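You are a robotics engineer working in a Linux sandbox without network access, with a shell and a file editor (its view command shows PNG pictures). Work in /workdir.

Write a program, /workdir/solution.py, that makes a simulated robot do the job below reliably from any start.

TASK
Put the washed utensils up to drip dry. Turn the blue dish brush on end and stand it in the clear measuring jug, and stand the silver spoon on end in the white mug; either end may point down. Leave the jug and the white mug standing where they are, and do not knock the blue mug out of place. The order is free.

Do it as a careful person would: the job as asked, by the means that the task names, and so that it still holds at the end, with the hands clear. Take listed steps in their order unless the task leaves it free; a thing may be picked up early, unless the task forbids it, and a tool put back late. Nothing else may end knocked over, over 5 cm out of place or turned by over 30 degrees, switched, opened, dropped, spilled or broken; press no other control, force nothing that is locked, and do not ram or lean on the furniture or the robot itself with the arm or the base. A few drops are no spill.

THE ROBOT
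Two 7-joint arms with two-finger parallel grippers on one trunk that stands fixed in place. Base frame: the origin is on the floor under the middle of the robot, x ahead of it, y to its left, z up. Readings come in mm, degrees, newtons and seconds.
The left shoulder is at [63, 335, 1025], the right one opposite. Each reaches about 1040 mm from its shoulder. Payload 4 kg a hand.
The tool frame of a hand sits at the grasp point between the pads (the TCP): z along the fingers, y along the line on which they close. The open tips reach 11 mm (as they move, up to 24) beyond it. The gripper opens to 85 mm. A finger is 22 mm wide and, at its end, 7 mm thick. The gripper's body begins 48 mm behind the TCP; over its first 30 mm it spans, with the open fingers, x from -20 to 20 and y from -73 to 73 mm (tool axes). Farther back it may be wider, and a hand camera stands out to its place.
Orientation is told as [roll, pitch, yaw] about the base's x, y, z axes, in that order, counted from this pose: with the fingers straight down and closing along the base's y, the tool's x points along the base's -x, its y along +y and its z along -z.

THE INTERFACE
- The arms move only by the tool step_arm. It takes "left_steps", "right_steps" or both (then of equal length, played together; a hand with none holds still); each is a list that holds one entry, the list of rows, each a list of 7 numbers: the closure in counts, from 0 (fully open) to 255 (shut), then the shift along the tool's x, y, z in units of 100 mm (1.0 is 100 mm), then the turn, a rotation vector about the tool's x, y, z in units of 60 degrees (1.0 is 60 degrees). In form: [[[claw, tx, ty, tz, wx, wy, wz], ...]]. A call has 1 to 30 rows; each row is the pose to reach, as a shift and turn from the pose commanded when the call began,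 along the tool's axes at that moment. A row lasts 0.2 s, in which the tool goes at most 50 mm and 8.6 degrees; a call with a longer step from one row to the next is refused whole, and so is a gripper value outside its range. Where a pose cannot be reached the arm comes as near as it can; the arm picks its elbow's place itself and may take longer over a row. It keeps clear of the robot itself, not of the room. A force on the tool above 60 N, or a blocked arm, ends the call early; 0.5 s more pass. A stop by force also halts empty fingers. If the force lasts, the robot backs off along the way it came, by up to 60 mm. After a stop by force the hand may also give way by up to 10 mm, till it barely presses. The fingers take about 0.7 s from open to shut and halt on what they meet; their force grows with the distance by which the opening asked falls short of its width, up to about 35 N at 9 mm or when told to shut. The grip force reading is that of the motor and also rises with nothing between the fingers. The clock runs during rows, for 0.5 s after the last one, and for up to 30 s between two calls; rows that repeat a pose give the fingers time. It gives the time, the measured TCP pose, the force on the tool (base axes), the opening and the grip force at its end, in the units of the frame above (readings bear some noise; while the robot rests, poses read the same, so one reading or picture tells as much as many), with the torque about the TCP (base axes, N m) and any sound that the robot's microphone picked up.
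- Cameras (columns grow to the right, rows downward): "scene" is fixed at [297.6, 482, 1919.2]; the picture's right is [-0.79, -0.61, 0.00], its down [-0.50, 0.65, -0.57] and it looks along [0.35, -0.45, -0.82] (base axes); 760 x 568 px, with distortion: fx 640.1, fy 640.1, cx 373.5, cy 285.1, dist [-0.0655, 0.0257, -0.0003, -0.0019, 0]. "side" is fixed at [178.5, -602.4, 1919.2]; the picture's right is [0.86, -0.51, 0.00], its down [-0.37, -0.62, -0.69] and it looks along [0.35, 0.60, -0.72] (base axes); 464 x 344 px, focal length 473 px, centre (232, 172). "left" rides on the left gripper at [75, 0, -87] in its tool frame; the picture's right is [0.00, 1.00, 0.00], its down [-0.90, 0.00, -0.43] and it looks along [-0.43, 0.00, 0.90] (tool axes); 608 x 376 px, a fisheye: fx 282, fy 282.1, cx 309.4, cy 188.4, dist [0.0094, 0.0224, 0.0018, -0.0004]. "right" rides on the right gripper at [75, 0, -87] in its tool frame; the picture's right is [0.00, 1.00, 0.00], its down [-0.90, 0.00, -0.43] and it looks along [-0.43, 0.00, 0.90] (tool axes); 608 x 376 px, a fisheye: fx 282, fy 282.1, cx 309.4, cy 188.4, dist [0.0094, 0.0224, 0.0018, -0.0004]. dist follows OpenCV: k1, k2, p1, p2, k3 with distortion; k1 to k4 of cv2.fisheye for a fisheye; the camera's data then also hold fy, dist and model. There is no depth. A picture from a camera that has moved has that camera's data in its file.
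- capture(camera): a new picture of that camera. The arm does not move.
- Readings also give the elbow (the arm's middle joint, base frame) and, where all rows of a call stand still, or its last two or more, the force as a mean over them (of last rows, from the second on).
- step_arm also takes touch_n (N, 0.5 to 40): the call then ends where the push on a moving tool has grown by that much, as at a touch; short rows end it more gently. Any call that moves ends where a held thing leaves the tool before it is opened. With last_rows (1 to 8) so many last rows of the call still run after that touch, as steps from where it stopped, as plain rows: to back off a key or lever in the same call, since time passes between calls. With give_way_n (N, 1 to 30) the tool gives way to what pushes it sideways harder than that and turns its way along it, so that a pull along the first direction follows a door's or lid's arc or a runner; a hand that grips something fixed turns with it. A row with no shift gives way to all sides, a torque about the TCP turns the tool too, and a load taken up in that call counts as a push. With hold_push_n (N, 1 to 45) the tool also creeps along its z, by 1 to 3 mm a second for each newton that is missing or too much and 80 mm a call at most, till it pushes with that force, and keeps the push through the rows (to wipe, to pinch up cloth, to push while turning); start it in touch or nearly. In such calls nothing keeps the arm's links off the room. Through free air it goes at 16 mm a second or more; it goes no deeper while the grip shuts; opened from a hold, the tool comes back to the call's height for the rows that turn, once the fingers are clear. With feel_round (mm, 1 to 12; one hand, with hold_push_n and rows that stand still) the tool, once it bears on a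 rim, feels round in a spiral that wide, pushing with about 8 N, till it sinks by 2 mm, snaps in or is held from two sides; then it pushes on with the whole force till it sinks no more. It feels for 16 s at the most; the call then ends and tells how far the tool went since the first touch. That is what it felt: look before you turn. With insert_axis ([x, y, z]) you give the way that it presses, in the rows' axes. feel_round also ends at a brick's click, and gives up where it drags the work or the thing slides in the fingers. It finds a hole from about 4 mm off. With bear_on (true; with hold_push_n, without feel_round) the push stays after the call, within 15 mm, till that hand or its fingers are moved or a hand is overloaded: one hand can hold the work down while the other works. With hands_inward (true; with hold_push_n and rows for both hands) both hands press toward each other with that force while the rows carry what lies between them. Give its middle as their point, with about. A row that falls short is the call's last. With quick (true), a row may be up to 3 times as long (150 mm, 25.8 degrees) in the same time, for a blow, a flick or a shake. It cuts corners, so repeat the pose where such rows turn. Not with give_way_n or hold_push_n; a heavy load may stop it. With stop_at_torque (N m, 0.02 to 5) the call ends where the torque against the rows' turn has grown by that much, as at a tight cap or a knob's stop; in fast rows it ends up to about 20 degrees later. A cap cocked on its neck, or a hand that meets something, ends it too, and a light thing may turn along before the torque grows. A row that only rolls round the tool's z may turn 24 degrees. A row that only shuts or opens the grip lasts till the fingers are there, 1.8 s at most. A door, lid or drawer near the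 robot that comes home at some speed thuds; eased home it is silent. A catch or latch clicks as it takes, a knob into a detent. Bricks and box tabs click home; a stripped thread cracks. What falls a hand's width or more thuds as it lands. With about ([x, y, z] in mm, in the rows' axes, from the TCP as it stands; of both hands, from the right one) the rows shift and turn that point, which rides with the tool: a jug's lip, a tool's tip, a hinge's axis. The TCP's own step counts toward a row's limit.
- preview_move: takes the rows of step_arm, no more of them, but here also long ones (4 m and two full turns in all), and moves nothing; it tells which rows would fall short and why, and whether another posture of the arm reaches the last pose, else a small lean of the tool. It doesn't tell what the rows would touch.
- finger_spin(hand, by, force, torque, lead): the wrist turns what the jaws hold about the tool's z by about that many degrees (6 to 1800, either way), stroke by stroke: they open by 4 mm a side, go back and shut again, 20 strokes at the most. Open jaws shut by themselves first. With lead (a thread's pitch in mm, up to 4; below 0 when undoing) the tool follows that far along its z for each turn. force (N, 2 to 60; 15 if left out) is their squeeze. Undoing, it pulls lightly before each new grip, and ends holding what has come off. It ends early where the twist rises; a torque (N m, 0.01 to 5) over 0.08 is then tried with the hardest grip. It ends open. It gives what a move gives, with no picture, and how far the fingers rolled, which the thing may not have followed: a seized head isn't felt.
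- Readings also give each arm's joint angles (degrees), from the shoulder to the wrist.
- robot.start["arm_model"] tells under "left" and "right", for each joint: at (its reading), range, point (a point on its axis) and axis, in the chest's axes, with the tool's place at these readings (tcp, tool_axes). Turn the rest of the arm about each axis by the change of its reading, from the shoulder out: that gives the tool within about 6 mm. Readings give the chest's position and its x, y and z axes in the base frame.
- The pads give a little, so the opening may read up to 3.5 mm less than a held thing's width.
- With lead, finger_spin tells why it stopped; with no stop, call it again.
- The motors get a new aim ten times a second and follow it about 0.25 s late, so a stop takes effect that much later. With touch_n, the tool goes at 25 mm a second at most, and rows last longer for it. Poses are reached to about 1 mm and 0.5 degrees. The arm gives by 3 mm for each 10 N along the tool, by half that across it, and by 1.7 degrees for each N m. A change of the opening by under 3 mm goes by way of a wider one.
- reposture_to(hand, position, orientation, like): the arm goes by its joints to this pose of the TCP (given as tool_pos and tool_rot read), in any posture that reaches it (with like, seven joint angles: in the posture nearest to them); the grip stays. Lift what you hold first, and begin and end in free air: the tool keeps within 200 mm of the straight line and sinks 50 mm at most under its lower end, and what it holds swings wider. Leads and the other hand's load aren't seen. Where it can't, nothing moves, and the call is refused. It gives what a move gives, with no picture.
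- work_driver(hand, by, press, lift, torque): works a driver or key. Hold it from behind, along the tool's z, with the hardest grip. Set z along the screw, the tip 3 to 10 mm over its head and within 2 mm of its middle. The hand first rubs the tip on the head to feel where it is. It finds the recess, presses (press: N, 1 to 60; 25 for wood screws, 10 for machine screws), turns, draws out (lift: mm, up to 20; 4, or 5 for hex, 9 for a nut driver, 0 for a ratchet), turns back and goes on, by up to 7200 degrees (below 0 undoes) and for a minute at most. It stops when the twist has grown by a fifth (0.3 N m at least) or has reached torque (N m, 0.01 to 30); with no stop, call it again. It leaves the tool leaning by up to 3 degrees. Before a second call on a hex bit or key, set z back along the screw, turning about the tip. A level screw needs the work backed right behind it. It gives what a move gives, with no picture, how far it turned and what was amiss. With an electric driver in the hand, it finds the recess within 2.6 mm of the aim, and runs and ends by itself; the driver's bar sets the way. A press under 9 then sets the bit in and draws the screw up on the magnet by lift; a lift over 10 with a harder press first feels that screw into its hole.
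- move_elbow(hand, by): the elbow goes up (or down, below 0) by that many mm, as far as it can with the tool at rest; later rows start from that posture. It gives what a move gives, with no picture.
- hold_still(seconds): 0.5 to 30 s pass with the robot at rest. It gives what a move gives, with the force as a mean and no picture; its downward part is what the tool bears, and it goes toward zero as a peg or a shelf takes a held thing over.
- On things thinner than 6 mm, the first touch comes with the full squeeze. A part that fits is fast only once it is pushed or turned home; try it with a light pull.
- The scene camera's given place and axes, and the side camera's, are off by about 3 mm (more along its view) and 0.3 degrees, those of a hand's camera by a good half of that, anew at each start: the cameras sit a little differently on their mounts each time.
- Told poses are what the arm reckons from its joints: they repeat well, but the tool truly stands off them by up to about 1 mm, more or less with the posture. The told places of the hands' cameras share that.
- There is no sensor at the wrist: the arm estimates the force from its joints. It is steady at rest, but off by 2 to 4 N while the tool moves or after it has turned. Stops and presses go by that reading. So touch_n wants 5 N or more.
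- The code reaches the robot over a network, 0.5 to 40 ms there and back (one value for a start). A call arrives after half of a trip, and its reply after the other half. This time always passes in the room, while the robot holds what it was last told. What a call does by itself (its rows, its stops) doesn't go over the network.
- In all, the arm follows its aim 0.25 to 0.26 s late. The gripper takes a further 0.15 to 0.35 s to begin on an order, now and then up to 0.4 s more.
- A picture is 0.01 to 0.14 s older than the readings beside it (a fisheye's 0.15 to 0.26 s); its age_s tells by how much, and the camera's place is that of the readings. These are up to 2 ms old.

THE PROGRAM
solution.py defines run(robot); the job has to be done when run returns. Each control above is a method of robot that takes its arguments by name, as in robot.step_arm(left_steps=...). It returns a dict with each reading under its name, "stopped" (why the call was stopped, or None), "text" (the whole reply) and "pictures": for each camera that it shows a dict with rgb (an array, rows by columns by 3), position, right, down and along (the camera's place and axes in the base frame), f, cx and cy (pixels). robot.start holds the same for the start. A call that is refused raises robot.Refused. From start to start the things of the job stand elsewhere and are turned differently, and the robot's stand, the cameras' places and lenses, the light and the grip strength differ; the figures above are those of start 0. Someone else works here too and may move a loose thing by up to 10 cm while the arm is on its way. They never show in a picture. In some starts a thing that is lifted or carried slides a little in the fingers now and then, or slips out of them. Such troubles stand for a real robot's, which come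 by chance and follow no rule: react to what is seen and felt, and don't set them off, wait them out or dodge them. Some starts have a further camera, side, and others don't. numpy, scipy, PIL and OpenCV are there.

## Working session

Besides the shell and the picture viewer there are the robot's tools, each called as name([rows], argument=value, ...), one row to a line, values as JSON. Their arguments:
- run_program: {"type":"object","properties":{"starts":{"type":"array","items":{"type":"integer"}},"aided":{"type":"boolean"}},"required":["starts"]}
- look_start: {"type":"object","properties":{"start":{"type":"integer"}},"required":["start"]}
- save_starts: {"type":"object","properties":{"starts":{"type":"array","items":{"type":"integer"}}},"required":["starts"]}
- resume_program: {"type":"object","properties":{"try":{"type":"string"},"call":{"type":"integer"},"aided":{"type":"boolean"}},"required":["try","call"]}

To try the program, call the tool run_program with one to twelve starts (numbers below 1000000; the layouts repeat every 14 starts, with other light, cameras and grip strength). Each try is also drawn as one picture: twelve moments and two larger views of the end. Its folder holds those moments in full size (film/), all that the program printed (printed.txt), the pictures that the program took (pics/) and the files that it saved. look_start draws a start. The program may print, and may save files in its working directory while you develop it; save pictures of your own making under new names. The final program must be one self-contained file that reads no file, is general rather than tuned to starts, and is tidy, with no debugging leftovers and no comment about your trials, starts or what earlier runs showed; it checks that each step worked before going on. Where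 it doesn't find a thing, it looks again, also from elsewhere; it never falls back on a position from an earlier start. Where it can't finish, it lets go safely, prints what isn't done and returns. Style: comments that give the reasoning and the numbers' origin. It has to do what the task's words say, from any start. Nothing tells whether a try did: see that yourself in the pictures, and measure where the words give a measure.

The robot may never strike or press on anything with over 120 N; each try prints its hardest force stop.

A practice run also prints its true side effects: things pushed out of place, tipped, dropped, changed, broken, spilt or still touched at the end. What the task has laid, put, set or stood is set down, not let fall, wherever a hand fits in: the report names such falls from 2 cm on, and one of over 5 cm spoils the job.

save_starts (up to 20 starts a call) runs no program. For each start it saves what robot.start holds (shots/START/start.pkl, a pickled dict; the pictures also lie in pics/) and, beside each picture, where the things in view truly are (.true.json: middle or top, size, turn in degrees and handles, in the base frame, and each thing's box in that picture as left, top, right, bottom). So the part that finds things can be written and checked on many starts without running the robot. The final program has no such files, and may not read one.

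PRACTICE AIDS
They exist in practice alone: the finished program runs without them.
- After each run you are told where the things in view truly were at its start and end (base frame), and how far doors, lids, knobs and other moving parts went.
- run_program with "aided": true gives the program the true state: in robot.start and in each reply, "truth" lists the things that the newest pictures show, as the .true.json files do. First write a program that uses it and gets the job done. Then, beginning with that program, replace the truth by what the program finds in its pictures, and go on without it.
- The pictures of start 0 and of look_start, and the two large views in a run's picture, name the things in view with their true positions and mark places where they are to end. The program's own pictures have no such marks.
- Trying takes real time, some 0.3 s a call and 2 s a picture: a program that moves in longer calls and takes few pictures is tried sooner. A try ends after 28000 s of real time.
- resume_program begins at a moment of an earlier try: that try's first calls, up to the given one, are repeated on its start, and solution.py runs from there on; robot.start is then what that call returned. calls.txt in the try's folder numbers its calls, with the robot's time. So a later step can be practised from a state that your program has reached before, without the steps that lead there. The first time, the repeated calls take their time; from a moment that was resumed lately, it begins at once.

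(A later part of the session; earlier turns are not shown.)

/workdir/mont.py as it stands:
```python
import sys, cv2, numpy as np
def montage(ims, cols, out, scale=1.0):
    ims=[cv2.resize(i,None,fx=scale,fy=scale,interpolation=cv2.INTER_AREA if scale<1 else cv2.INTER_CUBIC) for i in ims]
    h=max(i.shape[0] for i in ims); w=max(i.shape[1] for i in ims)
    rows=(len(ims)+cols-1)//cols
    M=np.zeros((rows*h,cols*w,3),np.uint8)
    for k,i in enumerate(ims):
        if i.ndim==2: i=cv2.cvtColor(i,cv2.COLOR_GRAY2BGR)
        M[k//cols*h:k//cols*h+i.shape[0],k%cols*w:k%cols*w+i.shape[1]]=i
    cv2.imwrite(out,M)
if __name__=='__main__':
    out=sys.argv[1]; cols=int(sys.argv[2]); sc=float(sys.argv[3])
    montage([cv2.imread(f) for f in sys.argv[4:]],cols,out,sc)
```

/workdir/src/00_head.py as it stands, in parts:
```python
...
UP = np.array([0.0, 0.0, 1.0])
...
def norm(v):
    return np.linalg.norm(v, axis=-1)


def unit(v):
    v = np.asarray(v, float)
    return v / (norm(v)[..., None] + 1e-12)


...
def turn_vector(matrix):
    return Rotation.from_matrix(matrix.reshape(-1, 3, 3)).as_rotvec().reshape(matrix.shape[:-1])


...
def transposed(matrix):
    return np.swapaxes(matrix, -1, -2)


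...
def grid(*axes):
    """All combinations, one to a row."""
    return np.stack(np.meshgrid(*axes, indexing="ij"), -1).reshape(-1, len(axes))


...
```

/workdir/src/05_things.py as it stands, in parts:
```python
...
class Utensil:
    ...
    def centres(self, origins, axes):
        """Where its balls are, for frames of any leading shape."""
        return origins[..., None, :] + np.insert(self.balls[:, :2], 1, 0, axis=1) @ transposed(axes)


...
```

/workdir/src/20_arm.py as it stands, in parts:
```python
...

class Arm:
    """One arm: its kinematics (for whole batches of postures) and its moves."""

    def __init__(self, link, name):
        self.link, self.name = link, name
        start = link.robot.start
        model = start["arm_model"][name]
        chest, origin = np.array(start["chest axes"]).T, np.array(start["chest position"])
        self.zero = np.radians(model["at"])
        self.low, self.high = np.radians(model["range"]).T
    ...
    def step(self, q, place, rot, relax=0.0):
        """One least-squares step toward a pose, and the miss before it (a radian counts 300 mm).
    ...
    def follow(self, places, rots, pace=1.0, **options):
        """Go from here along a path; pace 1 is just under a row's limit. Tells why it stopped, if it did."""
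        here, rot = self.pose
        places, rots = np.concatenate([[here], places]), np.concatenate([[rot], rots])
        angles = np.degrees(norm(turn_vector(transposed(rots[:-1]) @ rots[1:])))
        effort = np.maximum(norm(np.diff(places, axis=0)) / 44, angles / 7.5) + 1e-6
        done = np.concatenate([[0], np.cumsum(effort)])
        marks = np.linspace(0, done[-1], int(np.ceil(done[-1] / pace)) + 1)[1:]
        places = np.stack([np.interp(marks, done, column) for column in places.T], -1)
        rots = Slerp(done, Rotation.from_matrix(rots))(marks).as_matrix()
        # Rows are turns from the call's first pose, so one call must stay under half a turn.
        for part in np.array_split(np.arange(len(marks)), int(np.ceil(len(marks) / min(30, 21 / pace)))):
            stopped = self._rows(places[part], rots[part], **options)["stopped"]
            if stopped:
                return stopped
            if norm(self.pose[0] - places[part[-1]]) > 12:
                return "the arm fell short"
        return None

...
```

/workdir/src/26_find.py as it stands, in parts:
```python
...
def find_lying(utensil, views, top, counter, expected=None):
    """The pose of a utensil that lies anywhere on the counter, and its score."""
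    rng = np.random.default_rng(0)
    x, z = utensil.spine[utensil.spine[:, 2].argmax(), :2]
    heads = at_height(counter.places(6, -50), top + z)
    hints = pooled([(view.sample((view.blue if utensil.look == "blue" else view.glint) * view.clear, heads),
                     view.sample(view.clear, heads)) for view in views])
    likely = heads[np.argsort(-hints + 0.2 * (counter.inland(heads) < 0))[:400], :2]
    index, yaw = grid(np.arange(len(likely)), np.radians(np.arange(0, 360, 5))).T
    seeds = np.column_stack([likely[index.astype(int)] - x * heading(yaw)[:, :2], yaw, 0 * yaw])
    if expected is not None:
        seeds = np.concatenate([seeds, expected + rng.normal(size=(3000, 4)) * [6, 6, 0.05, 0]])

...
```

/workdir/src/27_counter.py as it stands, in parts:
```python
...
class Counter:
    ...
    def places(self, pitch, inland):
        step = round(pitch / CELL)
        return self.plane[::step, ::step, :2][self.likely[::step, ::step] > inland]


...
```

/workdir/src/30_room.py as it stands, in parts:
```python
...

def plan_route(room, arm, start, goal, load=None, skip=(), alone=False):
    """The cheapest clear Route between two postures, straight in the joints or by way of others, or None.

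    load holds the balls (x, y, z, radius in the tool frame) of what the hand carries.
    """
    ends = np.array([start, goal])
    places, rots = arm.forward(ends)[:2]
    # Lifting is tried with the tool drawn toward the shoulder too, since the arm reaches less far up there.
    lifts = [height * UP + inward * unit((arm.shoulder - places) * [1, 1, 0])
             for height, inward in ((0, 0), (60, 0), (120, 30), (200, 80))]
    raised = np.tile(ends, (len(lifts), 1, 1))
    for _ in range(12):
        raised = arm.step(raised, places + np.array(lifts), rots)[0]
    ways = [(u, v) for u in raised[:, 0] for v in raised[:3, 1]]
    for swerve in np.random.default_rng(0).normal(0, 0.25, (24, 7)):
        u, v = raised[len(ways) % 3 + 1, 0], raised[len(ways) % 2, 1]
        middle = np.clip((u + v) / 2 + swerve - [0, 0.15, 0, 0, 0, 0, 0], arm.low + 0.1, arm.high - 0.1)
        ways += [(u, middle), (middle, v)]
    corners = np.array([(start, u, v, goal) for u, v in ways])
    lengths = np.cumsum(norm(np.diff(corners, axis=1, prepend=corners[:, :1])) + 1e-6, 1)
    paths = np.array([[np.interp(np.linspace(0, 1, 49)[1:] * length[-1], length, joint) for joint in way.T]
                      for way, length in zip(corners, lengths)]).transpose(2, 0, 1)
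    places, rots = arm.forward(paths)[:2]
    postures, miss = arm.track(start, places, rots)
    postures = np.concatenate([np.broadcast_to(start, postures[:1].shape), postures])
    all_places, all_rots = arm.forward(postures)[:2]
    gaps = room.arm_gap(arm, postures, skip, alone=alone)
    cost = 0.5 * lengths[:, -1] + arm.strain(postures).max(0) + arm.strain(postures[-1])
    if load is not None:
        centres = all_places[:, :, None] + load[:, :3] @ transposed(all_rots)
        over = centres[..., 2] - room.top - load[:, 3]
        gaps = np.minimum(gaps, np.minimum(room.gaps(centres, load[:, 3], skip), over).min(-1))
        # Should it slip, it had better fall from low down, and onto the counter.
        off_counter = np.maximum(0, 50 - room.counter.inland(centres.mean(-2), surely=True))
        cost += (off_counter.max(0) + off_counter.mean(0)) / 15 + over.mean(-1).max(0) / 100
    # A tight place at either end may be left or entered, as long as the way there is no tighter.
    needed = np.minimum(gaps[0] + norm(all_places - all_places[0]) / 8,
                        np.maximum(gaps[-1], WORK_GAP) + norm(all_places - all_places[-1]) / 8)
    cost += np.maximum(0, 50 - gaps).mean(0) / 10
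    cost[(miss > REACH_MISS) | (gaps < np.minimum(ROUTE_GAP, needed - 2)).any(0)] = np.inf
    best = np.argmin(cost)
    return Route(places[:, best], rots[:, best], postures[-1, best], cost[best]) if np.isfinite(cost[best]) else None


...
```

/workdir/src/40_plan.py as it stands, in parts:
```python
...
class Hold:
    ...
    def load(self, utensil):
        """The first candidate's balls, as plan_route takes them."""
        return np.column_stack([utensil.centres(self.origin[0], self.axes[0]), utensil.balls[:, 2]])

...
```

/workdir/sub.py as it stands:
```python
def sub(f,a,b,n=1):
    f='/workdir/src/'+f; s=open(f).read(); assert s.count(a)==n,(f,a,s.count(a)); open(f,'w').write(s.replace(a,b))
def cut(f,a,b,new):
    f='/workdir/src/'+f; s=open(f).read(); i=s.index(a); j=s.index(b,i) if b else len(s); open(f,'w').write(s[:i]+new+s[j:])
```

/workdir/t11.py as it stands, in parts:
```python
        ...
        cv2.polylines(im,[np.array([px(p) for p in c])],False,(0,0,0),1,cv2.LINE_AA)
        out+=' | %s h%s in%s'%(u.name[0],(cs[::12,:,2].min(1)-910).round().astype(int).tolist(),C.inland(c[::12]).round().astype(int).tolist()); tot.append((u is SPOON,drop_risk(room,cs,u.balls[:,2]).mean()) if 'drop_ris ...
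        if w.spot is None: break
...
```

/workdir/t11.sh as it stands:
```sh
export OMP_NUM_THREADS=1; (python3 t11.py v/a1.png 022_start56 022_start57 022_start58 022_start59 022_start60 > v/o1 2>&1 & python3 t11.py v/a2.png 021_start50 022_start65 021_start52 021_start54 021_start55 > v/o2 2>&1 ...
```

```bash
cd /workdir && cat src/90_job.py; cat dev_tail.py
```

```text
# ---------------------------------------------------------------- looking round

SURVEY_RANGE = 470.0    # from here a hand's camera takes in the whole counter
CLOSE_RANGE = 290.0     # and from here a pixel is a millimetre
SWINGS = (0.0, 0.8, -0.8, 0.4, -0.4)    # the sides from which a place is looked at, one after another


def go(stopped):
    if stopped:
        raise Setback(stopped)


def enough(thing, further_looks):
    """The score that proves a thing; what shows from several sides needn't show as well."""
    return thing.least_score * (1 - 0.08 * further_looks)


class Lookout:
    """Moves the hands' cameras about and keeps the room up to date."""

    def __init__(self, link, room):
        self.link, self.room = link, room
        scene = link.latest["pictures"]["scene"]
        eye, along = np.array(scene["position"]), np.array(scene["along"])
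        self.middle = eye + along * (room.top - eye[2]) / along[2]     # the scene camera is aimed at the work
        self.lying = {}                                                # utensil: the pose in which it was last seen

    def travel(self, arm, goal):
        route = plan_route(self.room, arm, arm.joints, goal)
        if route:
            go(arm.follow(route.places, route.rots))
        return route is not None

    def park(self, *arms):
        """High before its own shoulder, a hand is out of the way and still sees the counter."""
        for arm in arms:
            eye = arm.shoulder + [330, 50 * np.sign(arm.shoulder[1]), 400]
            places, rots = camera_poses(eye[None], eye + (self.middle - eye) * [0.45, 0.45, 1], [1, 0, 0.5])
            if norm(arm.pose[0] - places[0]) > 30:
                self.travel(arm, arm.solve(places, rots)[0][0])

    def aim(self, target, distance, swing=0.0, only=None):
        """Bring a hand's camera to bear on a point: the better placed one, or only this one. Gives its arm, or None."""
        choices = [choice for arm in ([only] if only else self.link.arms)
                   for choice in plan_view(self.room, arm, target, distance, swing, alone=not only)]
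        for _, arm, posture in sorted(choices, key=lambda choice: choice[0]):
            if not only:
                self.park(self.link.other(arm))
            if self.travel(arm, posture):
                return arm
        return None

    def views(self, *arms, fixed=True):
        # The arm lags by 0.25 s and a picture may be as old again.
        self.link.call("hold_still", seconds=0.5)
        cameras = [arm.name for arm in arms if arm] + (self.link.fixed_cameras if fixed else [])
        return [View(self.link, camera, self.link.robot.capture(camera=camera)["pictures"][camera]) for camera in cameras]

    def survey(self):
        """Measure the counter and find all that is on it, looking from more sides while something is missing."""
        room, arms = self.room, self.link.arms
        self.park(*arms)
        views = self.views(*arms, fixed=False)
        counter, missing = map_counter(views, self.middle), ["counter"]
        for count, swings in enumerate(((-0.8, 0.8), (0.0,), (-1.4, 1.4))):
            for arm in arms:
                for swing in swings:
                    if self.aim(counter.middle if counter else self.middle, SURVEY_RANGE, swing, arm):
                        views += self.views(arm, fixed=False)
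                self.park(arm)
            counter = map_counter(views, counter.middle if counter else self.middle)
            if counter is None:
                continue
            self.middle, room.top = counter.middle, counter.middle[2]
            # A vessel hides the counter round it, so it may stand well outside the part that was mapped.
            places = counter.places(7, -160)
            found = [vessel for vessel in VESSELS if self.sight_vessel(vessel, views, places, enough(vessel, count))]
            missing = [vessel.name for vessel in (JUG, WHITE_MUG, BLUE_MUG) if vessel not in found]
            if not missing:
                break
        else:
            raise Setback(f"the {' and the '.join(missing)} could not be found")
        room.set_counter(counter)
        for utensil in (BRUSH, SPOON):
            self.sight_lying(utensil, views)
        # From here on the hands go between things, and must be no wider than their balls allow for.
        for arm in arms:
            arm.set_opening(GRIP_OPENING)

    def sight_vessel(self, vessel, views, places, least):
        """Seek a vessel at these places, and take it into the room if it scores this much."""
        for other, place in self.room.vessels.items():
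            if other is not vessel:
                places = places[norm(places - place[:2]) > other.foot_radius + vessel.foot_radius - 15]
        axis, score = find_vessel(vessel, views, self.room.top, places)
        if score < least:
            return False
        angle, lead = find_handle(vessel, views, self.room.top, axis)
        known = self.room.vessels.get(vessel)
        if known is not None and (lead < 0.14 or norm(axis - known[:2]) < 15):
            angle = known[2]
        self.room.set_vessel(vessel, np.append(axis, angle))
        return True

    def near(self, vessel, least=0.0, most=115.0):
        """Places round where a vessel was last seen; someone may have moved it by up to 100 mm."""
        steps = grid(*[np.arange(-most, most + 1, 5)] * 2)
        return self.room.vessels[vessel][:2] + steps[(norm(steps) >= least) & (norm(steps) <= most)]

    def vessels_moved(self, views):
        """Follow any vessel that shows clearly better elsewhere than where it was."""
        moved = False
        for vessel in (JUG, WHITE_MUG, BLUE_MUG):
            staying = find_vessel(vessel, views, self.room.top, self.near(vessel, most=10))[1]
            moved |= self.sight_vessel(vessel, views, self.near(vessel, least=15), max(vessel.least_score, staying + 0.15))
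        return moved

    def locate_vessel(self, vessel):
        views = []
        for count, swing in enumerate(SWINGS):
            arm = self.aim(self.room.rim(vessel) - vessel.height / 2 * UP, CLOSE_RANGE, swing)
            views += self.views(arm, fixed=not arm)
            if self.sight_vessel(vessel, views, self.near(vessel), enough(vessel, count)):
                return
        raise Setback(f"the {vessel.name} is not to be seen")

    def masked(self, utensil, views):
        """The glaze of mugs and kettle has glints and edges much like a spoon's."""
        if utensil.look == "blue":
            return views
        solids = [solid for vessel, place in self.room.vessels.items() if vessel.look != "clear"
                  for solid in vessel_solids(vessel, self.room.top, place)]
        return [view.without(solids) for view in views]

    def sight_lying(self, utensil, views):
        """Take the best place for a lying utensil into the room; gives its score."""
        self.lying[utensil], score = find_lying(utensil, self.masked(utensil, views), self.room.top, self.room.counter,
                                                self.lying.get(utensil))
        self.room.set_lying(utensil, self.lying[utensil])
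        return score

    def locate(self, utensil):
        """Look closely where a utensil last lay, then at each best hint in turn. Gives the score, or 0."""
        earlier = []
        for count, swing in enumerate(SWINGS):
            target = at_height(self.lying[utensil], self.room.top)
            self.aim(target, CLOSE_RANGE, swing)
            views = self.views(*self.link.arms)
            self.vessels_moved(views)
            score = self.sight_lying(utensil, views + earlier)
            if score > enough(utensil, count) and norm(self.lying[utensil][:2] - target[:2]) < 130:
                return score
            earlier = [min(views, key=lambda view: norm(view.eye - target))] + earlier[:1]
        return 0.0

    def stands(self, utensil):
        """Whether it is seen standing in its vessel."""
        vessel, views = utensil.vessel, []
        for swing in SWINGS[1:3]:
            arm = self.aim(self.room.rim(vessel), CLOSE_RANGE, swing)
            views += self.views(arm, fixed=not views)
        self.vessels_moved(views)
        # A mug's own edges can add up to a third or so; a handle that shows from two sides gives a half and more.
        return standing_score(utensil, self.masked(utensil, views), self.room.top, self.room.vessels[vessel]) > 0.38


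# ---------------------------------------------------------------- handling

class Errand:
    """Taking a utensil once, to stand it or to lay it where it can be taken better."""

    def __init__(self, lookout, utensil, failed):
        self.lookout, self.link, self.room = lookout, lookout.link, lookout.room
        self.utensil, self.failed = utensil, failed
        self.way = self.arm = self.hold = None
        self.trail = []         # the tool's poses since it took hold

    def run(self):
        """Tells whether the utensil was stood, rather than laid."""
        self.approach()
        try:
            self.take()
            self.carry()
            if self.way.spot is None:
                self.stand()
            else:
                self.lay()
        except (Setback, self.link.robot.Refused):
            if self.hold:
                self.failed.append((self.arm, self.way.grip[0]))
                self.let_go()
            raise
        return self.way.spot is None

    def approach(self):
        """Poise a hand over the utensil, by a way that has been worked out to its end."""
        room, utensil, lying = self.room, self.utensil, self.lookout.lying[self.utensil]
        for way in islice(plan_ways(room, utensil, lying, self.failed), 30):
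            self.lookout.park(self.link.other(way.arm))
            route = plan_route(room, way.arm, way.arm.joints, way.poised)
            if route is None:
                continue
            _, lifted, cost = reach_costs(room, way.arm, utensil, lying, way.grip, route.end)
            hold = grip_poses(utensil, lying, room.top, way.grip)[2]
            if np.isfinite(cost[0]) and plan_carry(room, way.arm, utensil, hold, lifted[0], way.spot, way.grip):
                self.way, self.arm = way, way.arm
                return go(way.arm.follow(route.places, route.rots))
        raise Setback(f"neither arm has a clear way to the {utensil.name}")

    def take(self):
        lookout, room, utensil, arm = self.lookout, self.room, self.utensil, self.arm
        views, expected = lookout.views(arm), lookout.lying[utensil]
        if lookout.vessels_moved(views):
            raise Setback("a vessel has been moved")
        if lookout.sight_lying(utensil, views) < 0.6 * utensil.least_score or lying_apart(lookout.lying[utensil], expected) > 30:
            raise Setback(f"the {utensil.name} is no longer where it was")
        if np.isinf(reach_costs(room, arm, utensil, lookout.lying[utensil], self.way.grip, arm.joints)[2][0]):
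            raise Setback(f"seen from close by, the {utensil.name} can't be taken this way")
        places, rots, self.hold = grip_poses(utensil, lookout.lying[utensil], room.top, self.way.grip)
        go(arm.follow(places + POISE * UP, rots, 0.4))
        # Pictures give the counter's height to about 10 mm, the fingertips to 1. Half open they are 2 mm shorter.
        height, drop = places[0, 2] - room.top, fingertip_drop(self.way.grip[1], TIP_REACH - 2)
        top = arm.pose[0][2] - drop if arm.feel_down(POISE + height - drop + 20) else room.top
        if top > room.top + 12:
            raise Setback(f"a finger came down on something beside the {utensil.name}")
        go(arm.shift((top + height - arm.pose[0][2]) * UP))
        arm.set_opening(0)
        # The width tells whether it is the place on the handle that was meant, unless the utensil has rolled over.
        leeway = 3 if len(self.failed) < 2 and lookout.lying[utensil][3] == 0 else 11
        if not arm.holding or abs(arm.opening - utensil.width(self.way.grip[0], self.hold.axes[0, 1])) > leeway:
            raise Setback(f"the fingers closed to {arm.opening:.0f} mm, which is not the {utensil.name}'s handle")
        if room.counter.inland(places[0], surely=True) > 20:
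            room.top = top
        self.trail = [arm.pose]
        del room.posts[utensil]
        self.move([arm.pose[0] + LIFT * UP], [arm.pose[1]], 0.3)

    def move(self, places, rots, pace):
        self.trail += zip(places, rots)
        stopped = self.arm.follow(places, rots, pace)
        self.check_grip()
        go(stopped)

    def check_grip(self):
        if not self.arm.holding:
            raise Setback(f"the {self.utensil.name} slipped out of the fingers")

    def carry(self):
        self.lookout.park(self.link.other(self.arm))
        route = plan_carry(self.room, self.arm, self.utensil, self.hold, self.arm.joints, self.way.spot, self.way.grip)
        if route is None:
            raise Setback(f"there is no clear way on with the {self.utensil.name}")
        self.move(route.places, route.rots, 0.7)

    def lay(self):
        self.arm.feel_down(LIFT)
        self.lookout.lying[self.utensil] = self.way.spot
        self.trail = []
        self.let_go()

    def line_up(self):
        """Measure how the utensil really lies in the fingers, and bring it over the vessel's middle.

        Tells whether that took so small a move that it needs no further look.
        """
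        lookout, room, utensil, arm, hold = self.lookout, self.room, self.utensil, self.arm, self.hold
        other = self.link.other(arm)
        lookout.aim(room.rim(utensil.vessel), CLOSE_RANGE + 40, only=other)
        views = lookout.views(arm, other)
        self.check_grip()
        lookout.vessels_moved(views)
        place, rot = arm.pose
        expected = place + rot @ hold.origin[0], rot @ hold.axes[0], hold.grip[0], arm.opening * rot[:, 1]
        # The cameras disagree by more than a spoon's handle is wide, so the hand's own goes first.
        origin, axes, score = find_held(utensil, views[:1], *expected) if utensil.look == "chrome" else (None, None, 0)
        if score < 0.55:
            origin, axes, score = find_held(utensil, views, *expected)
        if score > utensil.least_score:
            hold = self.hold = Hold((origin - place)[None] @ rot, rot.T @ axes[None], hold.grip)
        places, rots = hover_poses(room, utensil, hold, np.full(len(SLANTS), bearing(rot[:, 2])), SLANTS)
        (postures,), miss = arm.track(arm.joints, places[None], rots[None])
        costs = stand_cost(room, arm, utensil, hold, postures) + norm(places - place) / 30
        costs[(norm(places - place) > 50) | (miss > REACH_MISS)] = np.inf
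        best = cheapest(costs, 1)
        if not len(best):
            self.carry()
            return False
        if np.isinf(stand_cost(room, arm, utensil, hold, postures[best], alone=False)[0]):
            lookout.park(other)
        self.move(places[best], rots[best], 0.3)
        return True

    def lower(self):
        """Go down into the vessel; tells whether the utensil came to rest on its bottom. If not, it rises again."""
        arm, vessel = self.arm, self.utensil.vessel
        hovering, depth = arm.pose[0], HOVER + vessel.height - vessel.floor
        # The lower end's place is known to 5 mm or so, and it may still slide by 15.
        touched = arm.feel_down(depth + 20)
        self.check_grip()
        if touched and hovering[2] - arm.pose[0][2] > depth - 25:
            if not self.lookout.vessels_moved(self.lookout.views(self.link.other(arm))):
                return True
        go(arm.shift(hovering - arm.pose[0], 0.3))
        return False

    def stand(self):
        utensil, arm = self.utensil, self.arm
        if not any(self.line_up() and self.lower() for _ in range(4)):
            raise Setback(f"the {utensil.name} would not go into the {utensil.vessel.name}")
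        self.lookout.park(self.link.other(arm))
        # Leant nearly against the rim, it has no way left to fall when the fingers open.
        place, rot = arm.pose
        places, rots = lean_path(utensil, self.hold, place[None] + 2 * UP, rot[None])
        self.trail = []
        arm.follow(places[:, 0], rots[:, 0], 0.4)
        arm.set_opening(GRIP_OPENING)
        self.room.set_standing(utensil)
        go(arm.follow(*back_off_path(*arm.pose), 0.4))

    def let_go(self):
        """Take what is still held back the way it came and set it down; then open and rise."""
        lookout, arm = self.lookout, self.arm
        if self.trail and arm.holding:
            lookout.park(self.link.other(arm))
            places, rots = (np.array(part) for part in zip(*self.trail))
            back = slice(max(1, norm(places - arm.pose[0]).argmin()), 0, -1)
            arm.follow(places[back], rots[back], 0.6)
            arm.feel_down(arm.pose[0][2] - places[0, 2])
        if self.trail:
            lookout.lying[self.utensil] = np.append(arm.pose[0][:2], lookout.lying[self.utensil][2:])
        self.room.posts.pop(self.utensil, None)
        arm.set_opening(GRIP_OPENING)
        arm.shift(POISE * UP)


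# ---------------------------------------------------------------- the job

def put_up(lookout, utensil, failed):
    """One go at a utensil; tells whether it then stands in its vessel."""
    lookout.locate_vessel(utensil.vessel)
    if lookout.locate(utensil) and not Errand(lookout, utensil, failed).run():
        return False
    if lookout.stands(utensil):
        return True
    raise Setback(f"the {utensil.name} is seen neither on the counter nor in the {utensil.vessel.name}")


def run(robot):
    link = Link(robot)
    room = Room(link)
    lookout = Lookout(link, room)
    # The brush goes first: the jug is reached over the mugs, where a standing spoon would be in the way.
    # But one utensil may lie in the other's way, so after three setbacks the other gets a turn.
    setbacks, failed, standing = {BRUSH: 0, SPOON: 0}, {BRUSH: [], SPOON: []}, []
    for _ in range(24):
        if len(standing) == len(setbacks):
            break
        utensil = min((utensil for utensil in setbacks if utensil not in standing), key=lambda utensil: setbacks[utensil] // 3)
        try:
            if not room.counter:
                lookout.survey()
            if put_up(lookout, utensil, failed[utensil]):
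                # Work on this one might have upset the other.
                standing = [other for other in standing if lookout.stands(other)] + [utensil]
        except (Setback, robot.Refused) as setback:
            print(f"Setback: {setback}")
            setbacks[utensil] += 1
    try:
        lookout.park(*link.arms)
    except (Setback, robot.Refused) as setback:
        print(f"The arms could not be parked: {setback}")
    for utensil in setbacks:
        where = f"standing in the {utensil.vessel.name}"
        print(f"Done: the {utensil.name} is {where}." if utensil in standing else f"Not done: the {utensil.name} is not seen {where}.")


# ======== development logging only
import pickle, sys
_L=[]; _T={}; _say=[]
def say(*a): print('  ',*a)
def _truth(r,room):
    for t in r.get('truth',[]):
        n=t['name']
        if n=='mug':
            ms=[x for x in r['truth'] if x['name']=='mug']
            if 'white mug' not in _T:
                sp=[x for x in r['truth'] if x['name']=='spoon']
                if len(ms)==2 and sp: ms.sort(key=lambda m:norm(np.array(m['centre'])-sp[0]['centre'])); _T['white mug'],_T['blue mug']=ms
                continue
            n=min(('white mug','blue mug'),key=lambda m:norm(np.array(_T[m]['centre'])-t['centre']))
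        _T[n]=t
def _axis(v):
    t=_T.get(v.name); return None if t is None else (np.array(t['centre'])-{JUG:15,KETTLE:28}.get(v,19)*heading(np.radians(t['yaw'])))[:2]
def _wrap(owner,name,after):
    f=getattr(owner,name) if owner else globals()[name]
    def g(*a,**k):
        r=f(*a,**k); after(r,*a,**k); return r
    setattr(owner,name,g) if owner else globals().__setitem__(name,g)
def _views(self,*arms,fixed=True):
    self.link.call("hold_still", seconds=0.5); pics={}
    for c in [arm.name for arm in arms if arm] + (self.link.fixed_cameras if fixed else []):
        r=self.link.robot.capture(camera=c); _truth(r,self.room); pics[c]=r['pictures'][c]
    _L.append(dict(tag=sys._getframe(1).f_code.co_name,pics=pics,truth=dict(_T),latest={k:v for k,v in self.link.latest.items() if k not in('pictures','truth')},
        vessels={v.name:p for v,p in self.room.vessels.items()},top=self.room.top,lying={u.name:p for u,p in self.lying.items()}))
    return [View(self.link,c,p) for c,p in pics.items()]
Lookout.views=_views
def _err(u,o,R):
    t=_T.get(u.name); return '' if t is None else 'e%.0f'%norm(o+R[:,2]*t['size'][2]/2-t['centre'])
def _n(): return '#%d'%(len(_L)-1)
def _sv(ok,self,v,views,places,least):
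    to_beat=sys._getframe(2).f_code.co_name=='vessels_moved'
    a=_axis(v)
    if ok and to_beat: say(_n(),'MOVED',v.name,self.room.vessels[v].round())
    if ok and a is not None and norm(a-self.room.vessels[v][:2])>(6 if v is not KETTLE else 20): say(_n(),'vessel err',v.name,(self.room.vessels[v][:2]-a).round())
    if not ok and not to_beat: say(_n(),'no',v.name)
_wrap(Lookout,'sight_vessel',_sv)
def _note(s): _say.append(s)
def _flush():
    if _say: say(' '.join(_say)); _say.clear()
_wrap(None,'find_lying',lambda r,u,V,top,*a:_note('%s%s %.2f%s'%(_n(),u.name[0],r[1],_err(u,*u.lying_frames(r[0],910.))+('r%.0f'%np.degrees(r[0][3]) if r[0][3] else ''))))
def _fh(r,u,V,o,R,*a):
    _note('%sheld%d %.2f%s d%.0f/%.0f'%(_n(),len(V),r[2],_err(u,r[0],r[1]),norm(r[0]-o),np.degrees(norm(turn_vector(R.T@r[1])))))
_wrap(None,'find_held',_fh)
_wrap(None,'standing_score',lambda r,u,*a:_note('%sst%s %.2f'%(_n(),u.name[0],r)))
_wrap(Errand,'approach',lambda r,s:_note('WAY %.1f%s x%d t%.0f s%d%s'%(s.way.cost,s.arm.name[0],s.way.grip[0],np.degrees(s.way.grip[1]),s.way.grip[2],'' if s.way.spot is None else ' RELAY k%.0f'%np.degrees(s.way.grip[3]))))
_wrap(Errand,'take',lambda r,s:_note('top%.1f w%.1f'%(s.room.top,s.arm.opening)))
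_fd=Arm.feel_down
def _feel(self,d):
    z=self.pose[0][2]; r=_fd(self,d); _note('%s%.0f'%('touch' if r else 'free',z-self.pose[0][2]-d)); return r
Arm.feel_down=_feel
_wrap(Arm,'follow',lambda r,*a,**k:r and 'touch_n' not in k and _note('STOP '+r[:60]))
_wrap(Lookout,'travel',lambda r,s,arm,g:r or _note('noroute'+arm.name[0]))
_wrap(Lookout,'aim',lambda r,*a,**k:r or _note('noaim'))
_wrap(Lookout,'survey',lambda r,s:_note('top%.0f'%s.room.top))
_pu=put_up
def put_up(lo,*a,**k):
    try: return _pu(lo,*a,**k)
    finally: _note('t%.0f'%lo.link.latest['time']); _flush()
_run=run
def run(robot):
    _truth(robot.start,None)
    try: _run(robot)
    finally: _flush(); pickle.dump(_L,open('data.pkl','wb'))
_wrap(Errand,'line_up',lambda r,s:_note('sl%.0f'%np.degrees(slant_of(s.utensil,s.hold,s.arm.pose[1][None]))[0] if r else 'recarry'))
```

View /workdir/v/a.png

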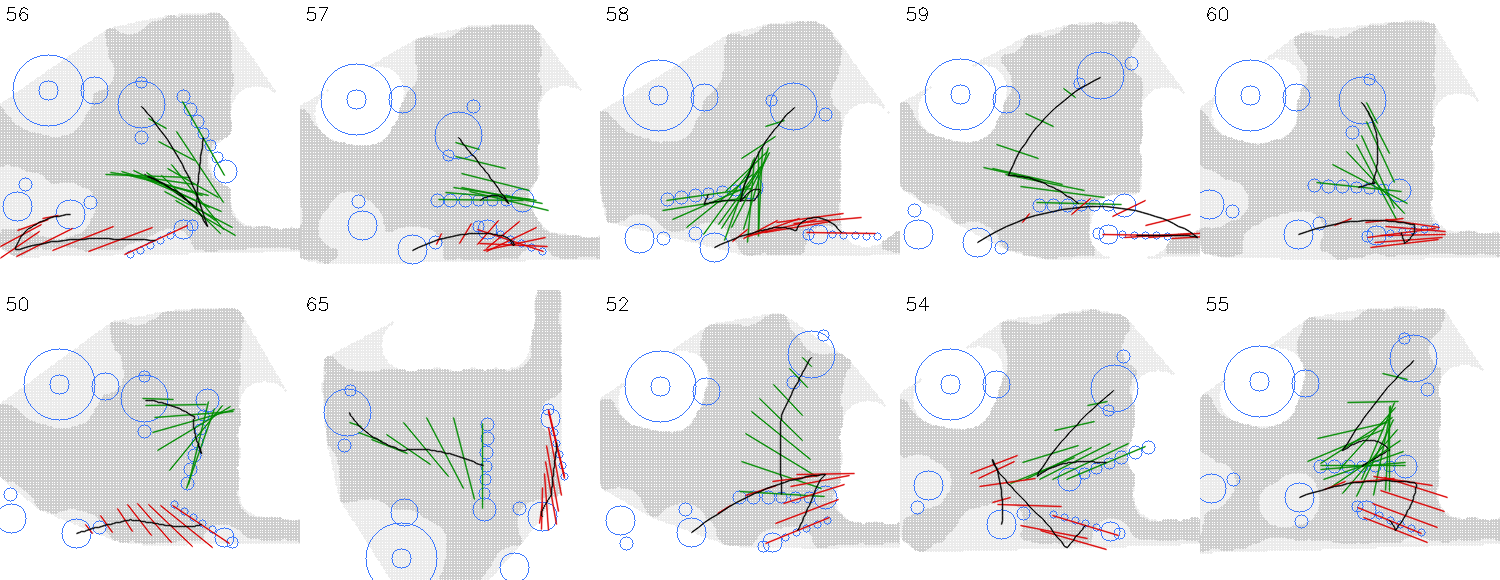

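```bash
cd /workdir && cat v/o1 v/o2; cat t6.py sub.py; cat lib.py | head -60
```

```text
022_start56 | d h[44, 84, 85, 67] in[35, 64, 94, 131] | d h[53, 168, 302, 236] in[160, 90, 71, 87] | s h[45, 131, 234, 169] in[34, 40, 20, 78]
022_start57 | d h[48, 145, 290, 235] in[124, 88, 56, 139] | s h[40, 59, 135, 135] in[52, 42, 62, 67]
022_start58 | d h[59, 165, 164, 162] in[126, 108, 122, 135] | d h[51, 170, 277, 229] in[164, 159, 140, 196] | s h[52, 257, 329, 165] in[4, 73, 70, 64]
022_start59 | d h[48, 105, 195, 197] in[38, 132, 120, 101] | s h[46, 130, 169, 141] in[-59, 3, -42, 32]
022_start60 | d h[50, 213, 321, 237] in[182, 146, 141, 144] | s h[55, 123, 108, 116] in[64, 48, 55, 94]
021_start50 | d h[65, 181, 257, 224] in[102, 104, 116, 154] | s h[41, 56, 139, 145] in[48, 46, 58, 28]
022_start65 | d h[47, 93, 172, 196] in[193, 210, 196, 117] | s h[46, 115, 184, 154] in[12, 16, 16, 9]
021_start52 | d h[44, 95, 180, 206] in[134, 152, 152, 115] | s h[44, 125, 302, 198] in[44, 52, 36, 140]
021_start54 | d h[50, 114, 241, 226] in[53, 135, 189, 146] | s h[58, 208, 187, 234] in[54, 38, 159, 123]
021_start55 | d h[53, 89, 77, 96] in[188, 188, 170, 142] | d h[47, 156, 289, 233] in[127, 176, 160, 164] | s h[53, 146, 171, 147] in[66, 76, 55, 164]
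from lib import *
import itertools
VS={v.name:v for v in VESSELS}
def build(d,i):
    V=[v for s in d if s['tag']=='survey' for v in views(s)]; s=d[i]; LINK.latest=s['latest']
    T=d[0]['truth']; mid=np.mean([T[k]['centre'] for k in('dish brush','blue mug','measuring jug')],0); mid[2]=912
    C=map_counter(V,mid); room=Room(LINK); room.top=910
    for n,p in s['vessels'].items(): room.set_vessel(VS[n],p)
    room.set_counter(C); L={u:s['lying'][u.name] for u in (BRUSH,SPOON)}
    for u in L: room.set_lying(u,L[u])
    return room,L
if __name__=='__main__':
  for f,i,a,grip in (('020_start46',8,0,-53),('020_start46',18,0,-53),('020_start42',52,1,-53)):
    d=pickle.load(open('runs/%s/data.pkl'%f,'rb')); room,L=build(d,i); arm=LINK.arms[a]; u=BRUSH
    room.posts.pop(u); t=d[i]['truth'][u.name]; place,rot=arm.pose
    print(f,i,np.degrees(arm.joints).round(),np.degrees(arm.high).round(),place,rot[:,2].round(2))
    # nominal hold from a lying pose, pitched
    for pitch in (0,6,-6,12,-12):
        g=np.array([grip,1,np.radians(12+pitch),-1,0]); hold=grip_poses(u,L[u]*[1,1,1,0],910,g)[2]
        (q,),(c,)=hover_choices(room,arm,u,hold); print(pitch,c.round(1)[np.isfinite(c)],np.arange(-120,121,10)[np.isfinite(c)])
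        if pitch in(0,6,-6):
          for k in (10,12,14):
            places,rots=arm.forward(q[k:k+1])[:2]
            down = places - np.linspace(0, HOVER + 138, 6)[:, None, None] * UP, np.stack([rots] * 6)
            lean = lean_path(u, hold, down[0][-1], rots); back = back_off_path(lean[0][-1], lean[1][-1])
            P,R=(np.concatenate(parts) for parts in zip(down, lean, back)); post,miss=arm.track(q[k:k+1],P,R)
            print('   ',k*10-120,'miss',norm(arm.forward(post)[0]-P)[:,0].round(),'gap',room.arm_gap(arm,post,(u,),alone=True)[:,0].round(),'strain',arm.strain(post).max().round(2))
def sub(f,a,b,n=1):
    f='/workdir/src/'+f; s=open(f).read(); assert s.count(a)==n,(f,a,s.count(a)); open(f,'w').write(s.replace(a,b))
def cut(f,a,b,new):
    f='/workdir/src/'+f; s=open(f).read(); i=s.index(a); j=s.index(b,i) if b else len(s); open(f,'w').write(s[:i]+new+s[j:])
import pickle,glob,time,sys
from mont import montage
for f in sorted(glob.glob('src/*.py')):
    if not f.startswith('src/9'): exec(compile(open(f).read(),f,'exec'))
class Rb: start=pickle.load(open('shots/0/start.pkl','rb'))
LINK=Link(Rb)
def runs(pat='runs/01[2-4]_start*/data.pkl',only=None):
    for f in sorted(glob.glob(pat),key=lambda f:int(f.split('start')[1].split('/')[0])):
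        n=int(f.split('start')[1].split('/')[0])
        if only is None or n in only: yield n,pickle.load(open(f,'rb'))
def views(s,cams=None):
    LINK.latest=s['latest']; out=[]
    for c,p in s['pics'].items():
        if cams is None or c in cams:
            v=View(LINK,c,p); v.rgb=p['rgb']; out.append(v)
    return out
def g8(a,lo,hi): return np.clip((a-lo)/(hi-lo)*255,0,255).astype(np.uint8)
HANDS=('left','right')
```

```bash
cd /workdir && cp -r src src_022 && cat > ed.py <<'EOF'
from sub import *
sub('30_room.py','''def plan_route(room, arm, start, goal, load=None, skip=(), alone=False):''','''def drop_risk(room, centres, radii):
    """About 1 where a load would be lost if it slipped; it may bounce aside by a third of its height of fall."""
    middle = centres.mean(-2)
    height = middle[..., 2] - room.top
    leeway = room.counter.inland(middle, surely=True)
    for vessel, place in room.vessels.items():
        leeway = np.minimum(leeway, norm(middle[..., :2] - place[:2]) - vessel.rim_radius + 30)
    return np.exp(-np.maximum(leeway, -20) / (20 + height / 3)) + height / 1500


def plan_route(room, arm, start, goal, load=None, skip=(), alone=False):''')
cut('30_room.py','''    lifts = [height * UP''','''    for swerve in''','''    lifts = [height * UP + inward * unit((arm.shoulder - places) * [1, 1, 0])
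             for height, inward in ((200, 80), (0, 0), (60, 0), (120, 30))]
    if load is not None:
        lifts += [height * UP + inland * unit((room.counter.middle - places) * [1, 1, 0])
                  for height, inland in grid((0, 50), (70, 140))]
    raised = np.tile(ends, (len(lifts), 1, 1))
    for _ in range(12):
        raised = arm.step(raised, places + np.array(lifts), rots)[0]
    ways = [(u, v) for u in raised[:, 0] for v in raised[1:, 1]]
''')
sub('30_room.py','''        u, v = raised[len(ways) % 3 + 1, 0], raised[len(ways) % 2, 1]
''','''        u, v = raised[(0, 2, 3)[len(ways) % 3], 0], raised[1 + len(ways) // 2 % 2, 1]
''')
cut('30_room.py','''        # Should it slip''','''    # A tight place''','''        cost += 10 * drop_risk(room, centres, load[:, 3]).mean(0)
''')
EOF
python3 ed.py
cat >> t11.py <<'EOF'
print('risk brush %.3f spoon %.3f'%tuple(np.mean([r for s,r in tot if s==k]) for k in (0,1)))
EOF
time sh t11.sh
```

```text
src/30_room.py:91: RuntimeWarning: overflow encountered in exp
  return np.exp(-np.maximum(leeway, -20) / (20 + height / 3)) + height / 1500
022_start56 | d h[50, 155, 148, 110] in[34, 82, 103, 159] | d h[61, 134, 139, 232] in[170, 181, 178, 144] | s h[41, 86, 46, 180] in[48, 132, 186, 188]
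022_start57 | d h[58, 141, 159, 242] in[128, 154, 168, 156] | s h[43, 55, 42, 119] in[64, 93, 96, 118]
022_start58 | d h[49, 155, 220, 128] in[133, 171, 183, 183] | d h[60, 167, 153, 182] in[162, 149, 186, 226] | s h[42, 73, 72, 187] in[6, 110, 70, 33]
022_start59 | d h[45, 64, 132, 237] in[37, 121, 159, 172] | s h[41, 80, 65, 178] in[-78, 19, 62, 57]
022_start60 | d h[48, 173, 239, 199] in[182, 164, 170, 162] | s h[41, 85, 41, 139] in[80, 161, 120, 186]
risk brush 0.495 spoon 0.614
src/30_room.py:91: RuntimeWarning: overflow encountered in exp
  return np.exp(-np.maximum(leeway, -20) / (20 + height / 3)) + height / 1500
021_start50 | d h[49, 150, 183, 202] in[101, 91, 91, 188] | s h[55, 84, 74, 176] in[48, 50, 101, 97]
022_start65 | d h[43, 67, 107, 207] in[190, 216, 189, 154] | s h[48, 81, 111, 174] in[12, 68, 124, 102]
021_start52 | d h[50, 78, 83, 193] in[124, 158, 175, 176] | s h[50, 57, 100, 179] in[36, 50, 57, 180]
021_start54 | d h[50, 109, 210, 245] in[55, 158, 166, 74] | s h[48, 58, 106, 160] in[58, 130, 130, 134]
021_start55 | d h[46, 110, 133, 73] in[188, 169, 150, 136] | d h[45, 126, 161, 208] in[127, 178, 140, 120] | s h[41, 86, 45, 96] in[80, 190, 153, 179]
risk brush 0.462 spoon 0.620
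real	0m38.399s
user	1m9.646s
sys	0m1.703s
```

View /workdir/v/a.png

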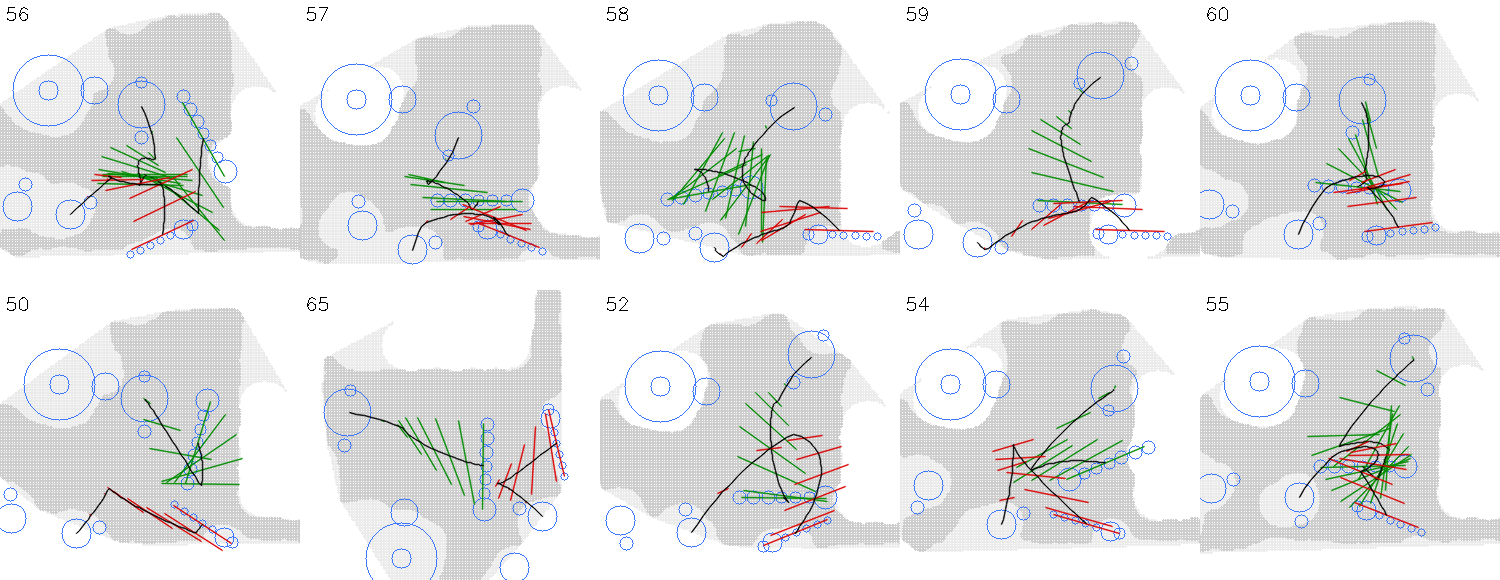

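```bash
cd /workdir && cat > ed.py <<'EOF'
from sub import *
cut('30_room.py','def drop_risk','def plan_route','''def drop_risk(room, middles):
    """About 1 where a load that slipped would fall off the counter or onto a vessel; from higher up it bounces farther."""
    height = np.maximum(0, middles[..., 2] - room.top)
    leeway = room.counter.inland(middles, surely=True)
    for vessel, place in room.vessels.items():
        leeway = np.minimum(leeway, norm(middles[..., :2] - place[:2]) - vessel.rim_radius + 30)
    return np.exp(-np.maximum(leeway, -20) / (20 + height / 5)) + height / 1500


''')
sub('30_room.py','cost += 10 * drop_risk(room, centres, load[:, 3]).mean(0)','cost += 4 * lengths[:, -1] * drop_risk(room, centres.mean(-2)).mean(0)')
sub('26_find.py','counter.places(6, -50)','counter.places(6, -85)')
EOF
python3 ed.py; sed -i 's/drop_risk(room,cs,u.balls\[:,2\])/drop_risk(room,c)/' t11.py; time sh t11.sh
```

```text
022_start56 | d h[50, 155, 148, 110] in[34, 82, 103, 159] | d h[61, 134, 139, 232] in[170, 181, 178, 144] | s h[41, 86, 46, 180] in[48, 132, 186, 188]
022_start57 | d h[48, 137, 233, 241] in[126, 98, 46, 52] | s h[43, 55, 42, 119] in[64, 93, 96, 118]
022_start58 | d h[49, 155, 220, 128] in[133, 171, 183, 183] | d h[44, 78, 108, 190] in[164, 185, 219, 218] | s h[41, 76, 61, 174] in[6, 110, 74, 37]
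022_start59 | d h[52, 151, 265, 255] in[40, 141, 121, 154] | s h[49, 251, 316, 156] in[-77, 36, 136, 81]
022_start60 | d h[48, 173, 239, 199] in[182, 164, 170, 162] | s h[41, 85, 41, 139] in[80, 161, 120, 186]
risk brush 0.438 spoon 0.560
021_start50 | d h[59, 200, 266, 218] in[101, 181, 111, 164] | s h[55, 84, 74, 176] in[48, 50, 101, 97]
022_start65 | d h[43, 67, 107, 207] in[190, 216, 189, 154] | s h[51, 294, 596, 337] in[20, 72, 26, 56]
021_start52 | d h[50, 128, 243, 246] in[132, 174, 109, 159] | s h[50, 57, 100, 179] in[36, 50, 57, 180]
021_start54 | d h[50, 109, 210, 245] in[55, 158, 166, 74] | s h[48, 58, 106, 160] in[58, 130, 130, 134]
021_start55 | d h[46, 110, 133, 73] in[188, 169, 150, 136] | d h[45, 126, 161, 208] in[127, 178, 140, 120] | s h[42, 73, 56, 131] in[76, 142, 150, 181]
risk brush 0.431 spoon 0.623
real	0m36.845s
user	1m7.237s
sys	0m1.419s
```

View /workdir/v/a.png

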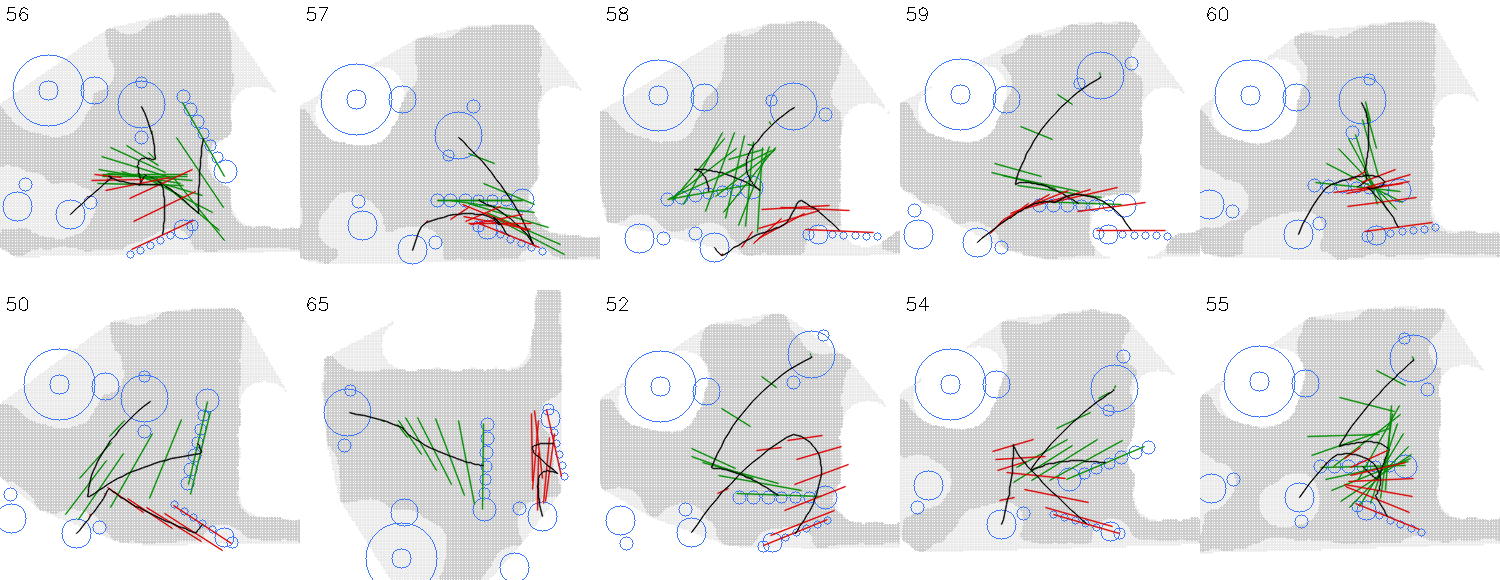

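```bash
cd /workdir && cat > ed.py <<'EOF'
from sub import *
sub('20_arm.py','''class Arm:
''','''def rows_needed(places, rots):
    """For each step of tool paths, at just under a row's limits of 50 mm and 8.6 degrees."""
    angles = np.degrees(norm(turn_vector(transposed(rots[:-1]) @ rots[1:])))
    return np.maximum(norm(np.diff(places, axis=0)) / 44, angles / 7.5)


class Arm:
''')
sub('20_arm.py','''        angles = np.degrees(norm(turn_vector(transposed(rots[:-1]) @ rots[1:])))
        effort = np.maximum(norm(np.diff(places, axis=0)) / 44, angles / 7.5) + 1e-6
        done = np.concatenate([[0], np.cumsum(effort)])
''','''        done = np.concatenate([[0], np.cumsum(rows_needed(places, rots) + 1e-6)])
''')
sub('30_room.py','cost += 4 * lengths[:, -1] * drop_risk(room, centres.mean(-2)).mean(0)','cost += 0.4 * (rows_needed(all_places, all_rots) * drop_risk(room, centres[1:].mean(-2))).sum(0)')
sub('30_room.py','+ height / 1500','+ (height / 500) ** 2')
EOF
python3 ed.py; time sh t11.sh
```

```text
022_start56 | d h[50, 155, 148, 110] in[34, 82, 103, 159] | d h[61, 134, 139, 232] in[170, 181, 178, 144] | s h[41, 86, 46, 180] in[48, 132, 186, 188]
022_start57 | d h[51, 90, 141, 244] in[126, 160, 169, 157] | s h[43, 55, 42, 119] in[64, 93, 96, 118]
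022_start58 | d h[49, 155, 220, 128] in[133, 171, 183, 183] | d h[44, 78, 108, 190] in[164, 185, 219, 218] | s h[41, 76, 61, 174] in[6, 110, 74, 37]
022_start59 | d h[45, 64, 132, 237] in[37, 121, 159, 172] | s h[41, 85, 56, 164] in[-76, 21, 67, 61]
022_start60 | d h[48, 173, 239, 199] in[182, 164, 170, 162] | s h[41, 85, 41, 139] in[80, 161, 120, 186]
risk brush 0.449 spoon 0.573
021_start50 | d h[49, 110, 170, 232] in[104, 140, 142, 238] | s h[48, 66, 139, 165] in[52, 72, 62, 17]
022_start65 | d h[43, 67, 107, 207] in[190, 216, 189, 154] | s h[48, 81, 111, 174] in[12, 68, 124, 102]
021_start52 | d h[50, 148, 259, 247] in[136, 168, 159, 90] | s h[50, 57, 100, 179] in[36, 50, 57, 180]
021_start54 | d h[50, 109, 210, 245] in[55, 158, 166, 74] | s h[48, 58, 106, 160] in[58, 130, 130, 134]
021_start55 | d h[46, 110, 133, 73] in[188, 169, 150, 136] | d h[45, 126, 161, 208] in[127, 178, 140, 120] | s h[42, 74, 70, 146] in[76, 141, 144, 173]
risk brush 0.534 spoon 0.638
real	0m31.754s
user	0m58.604s
sys	0m1.327s
```

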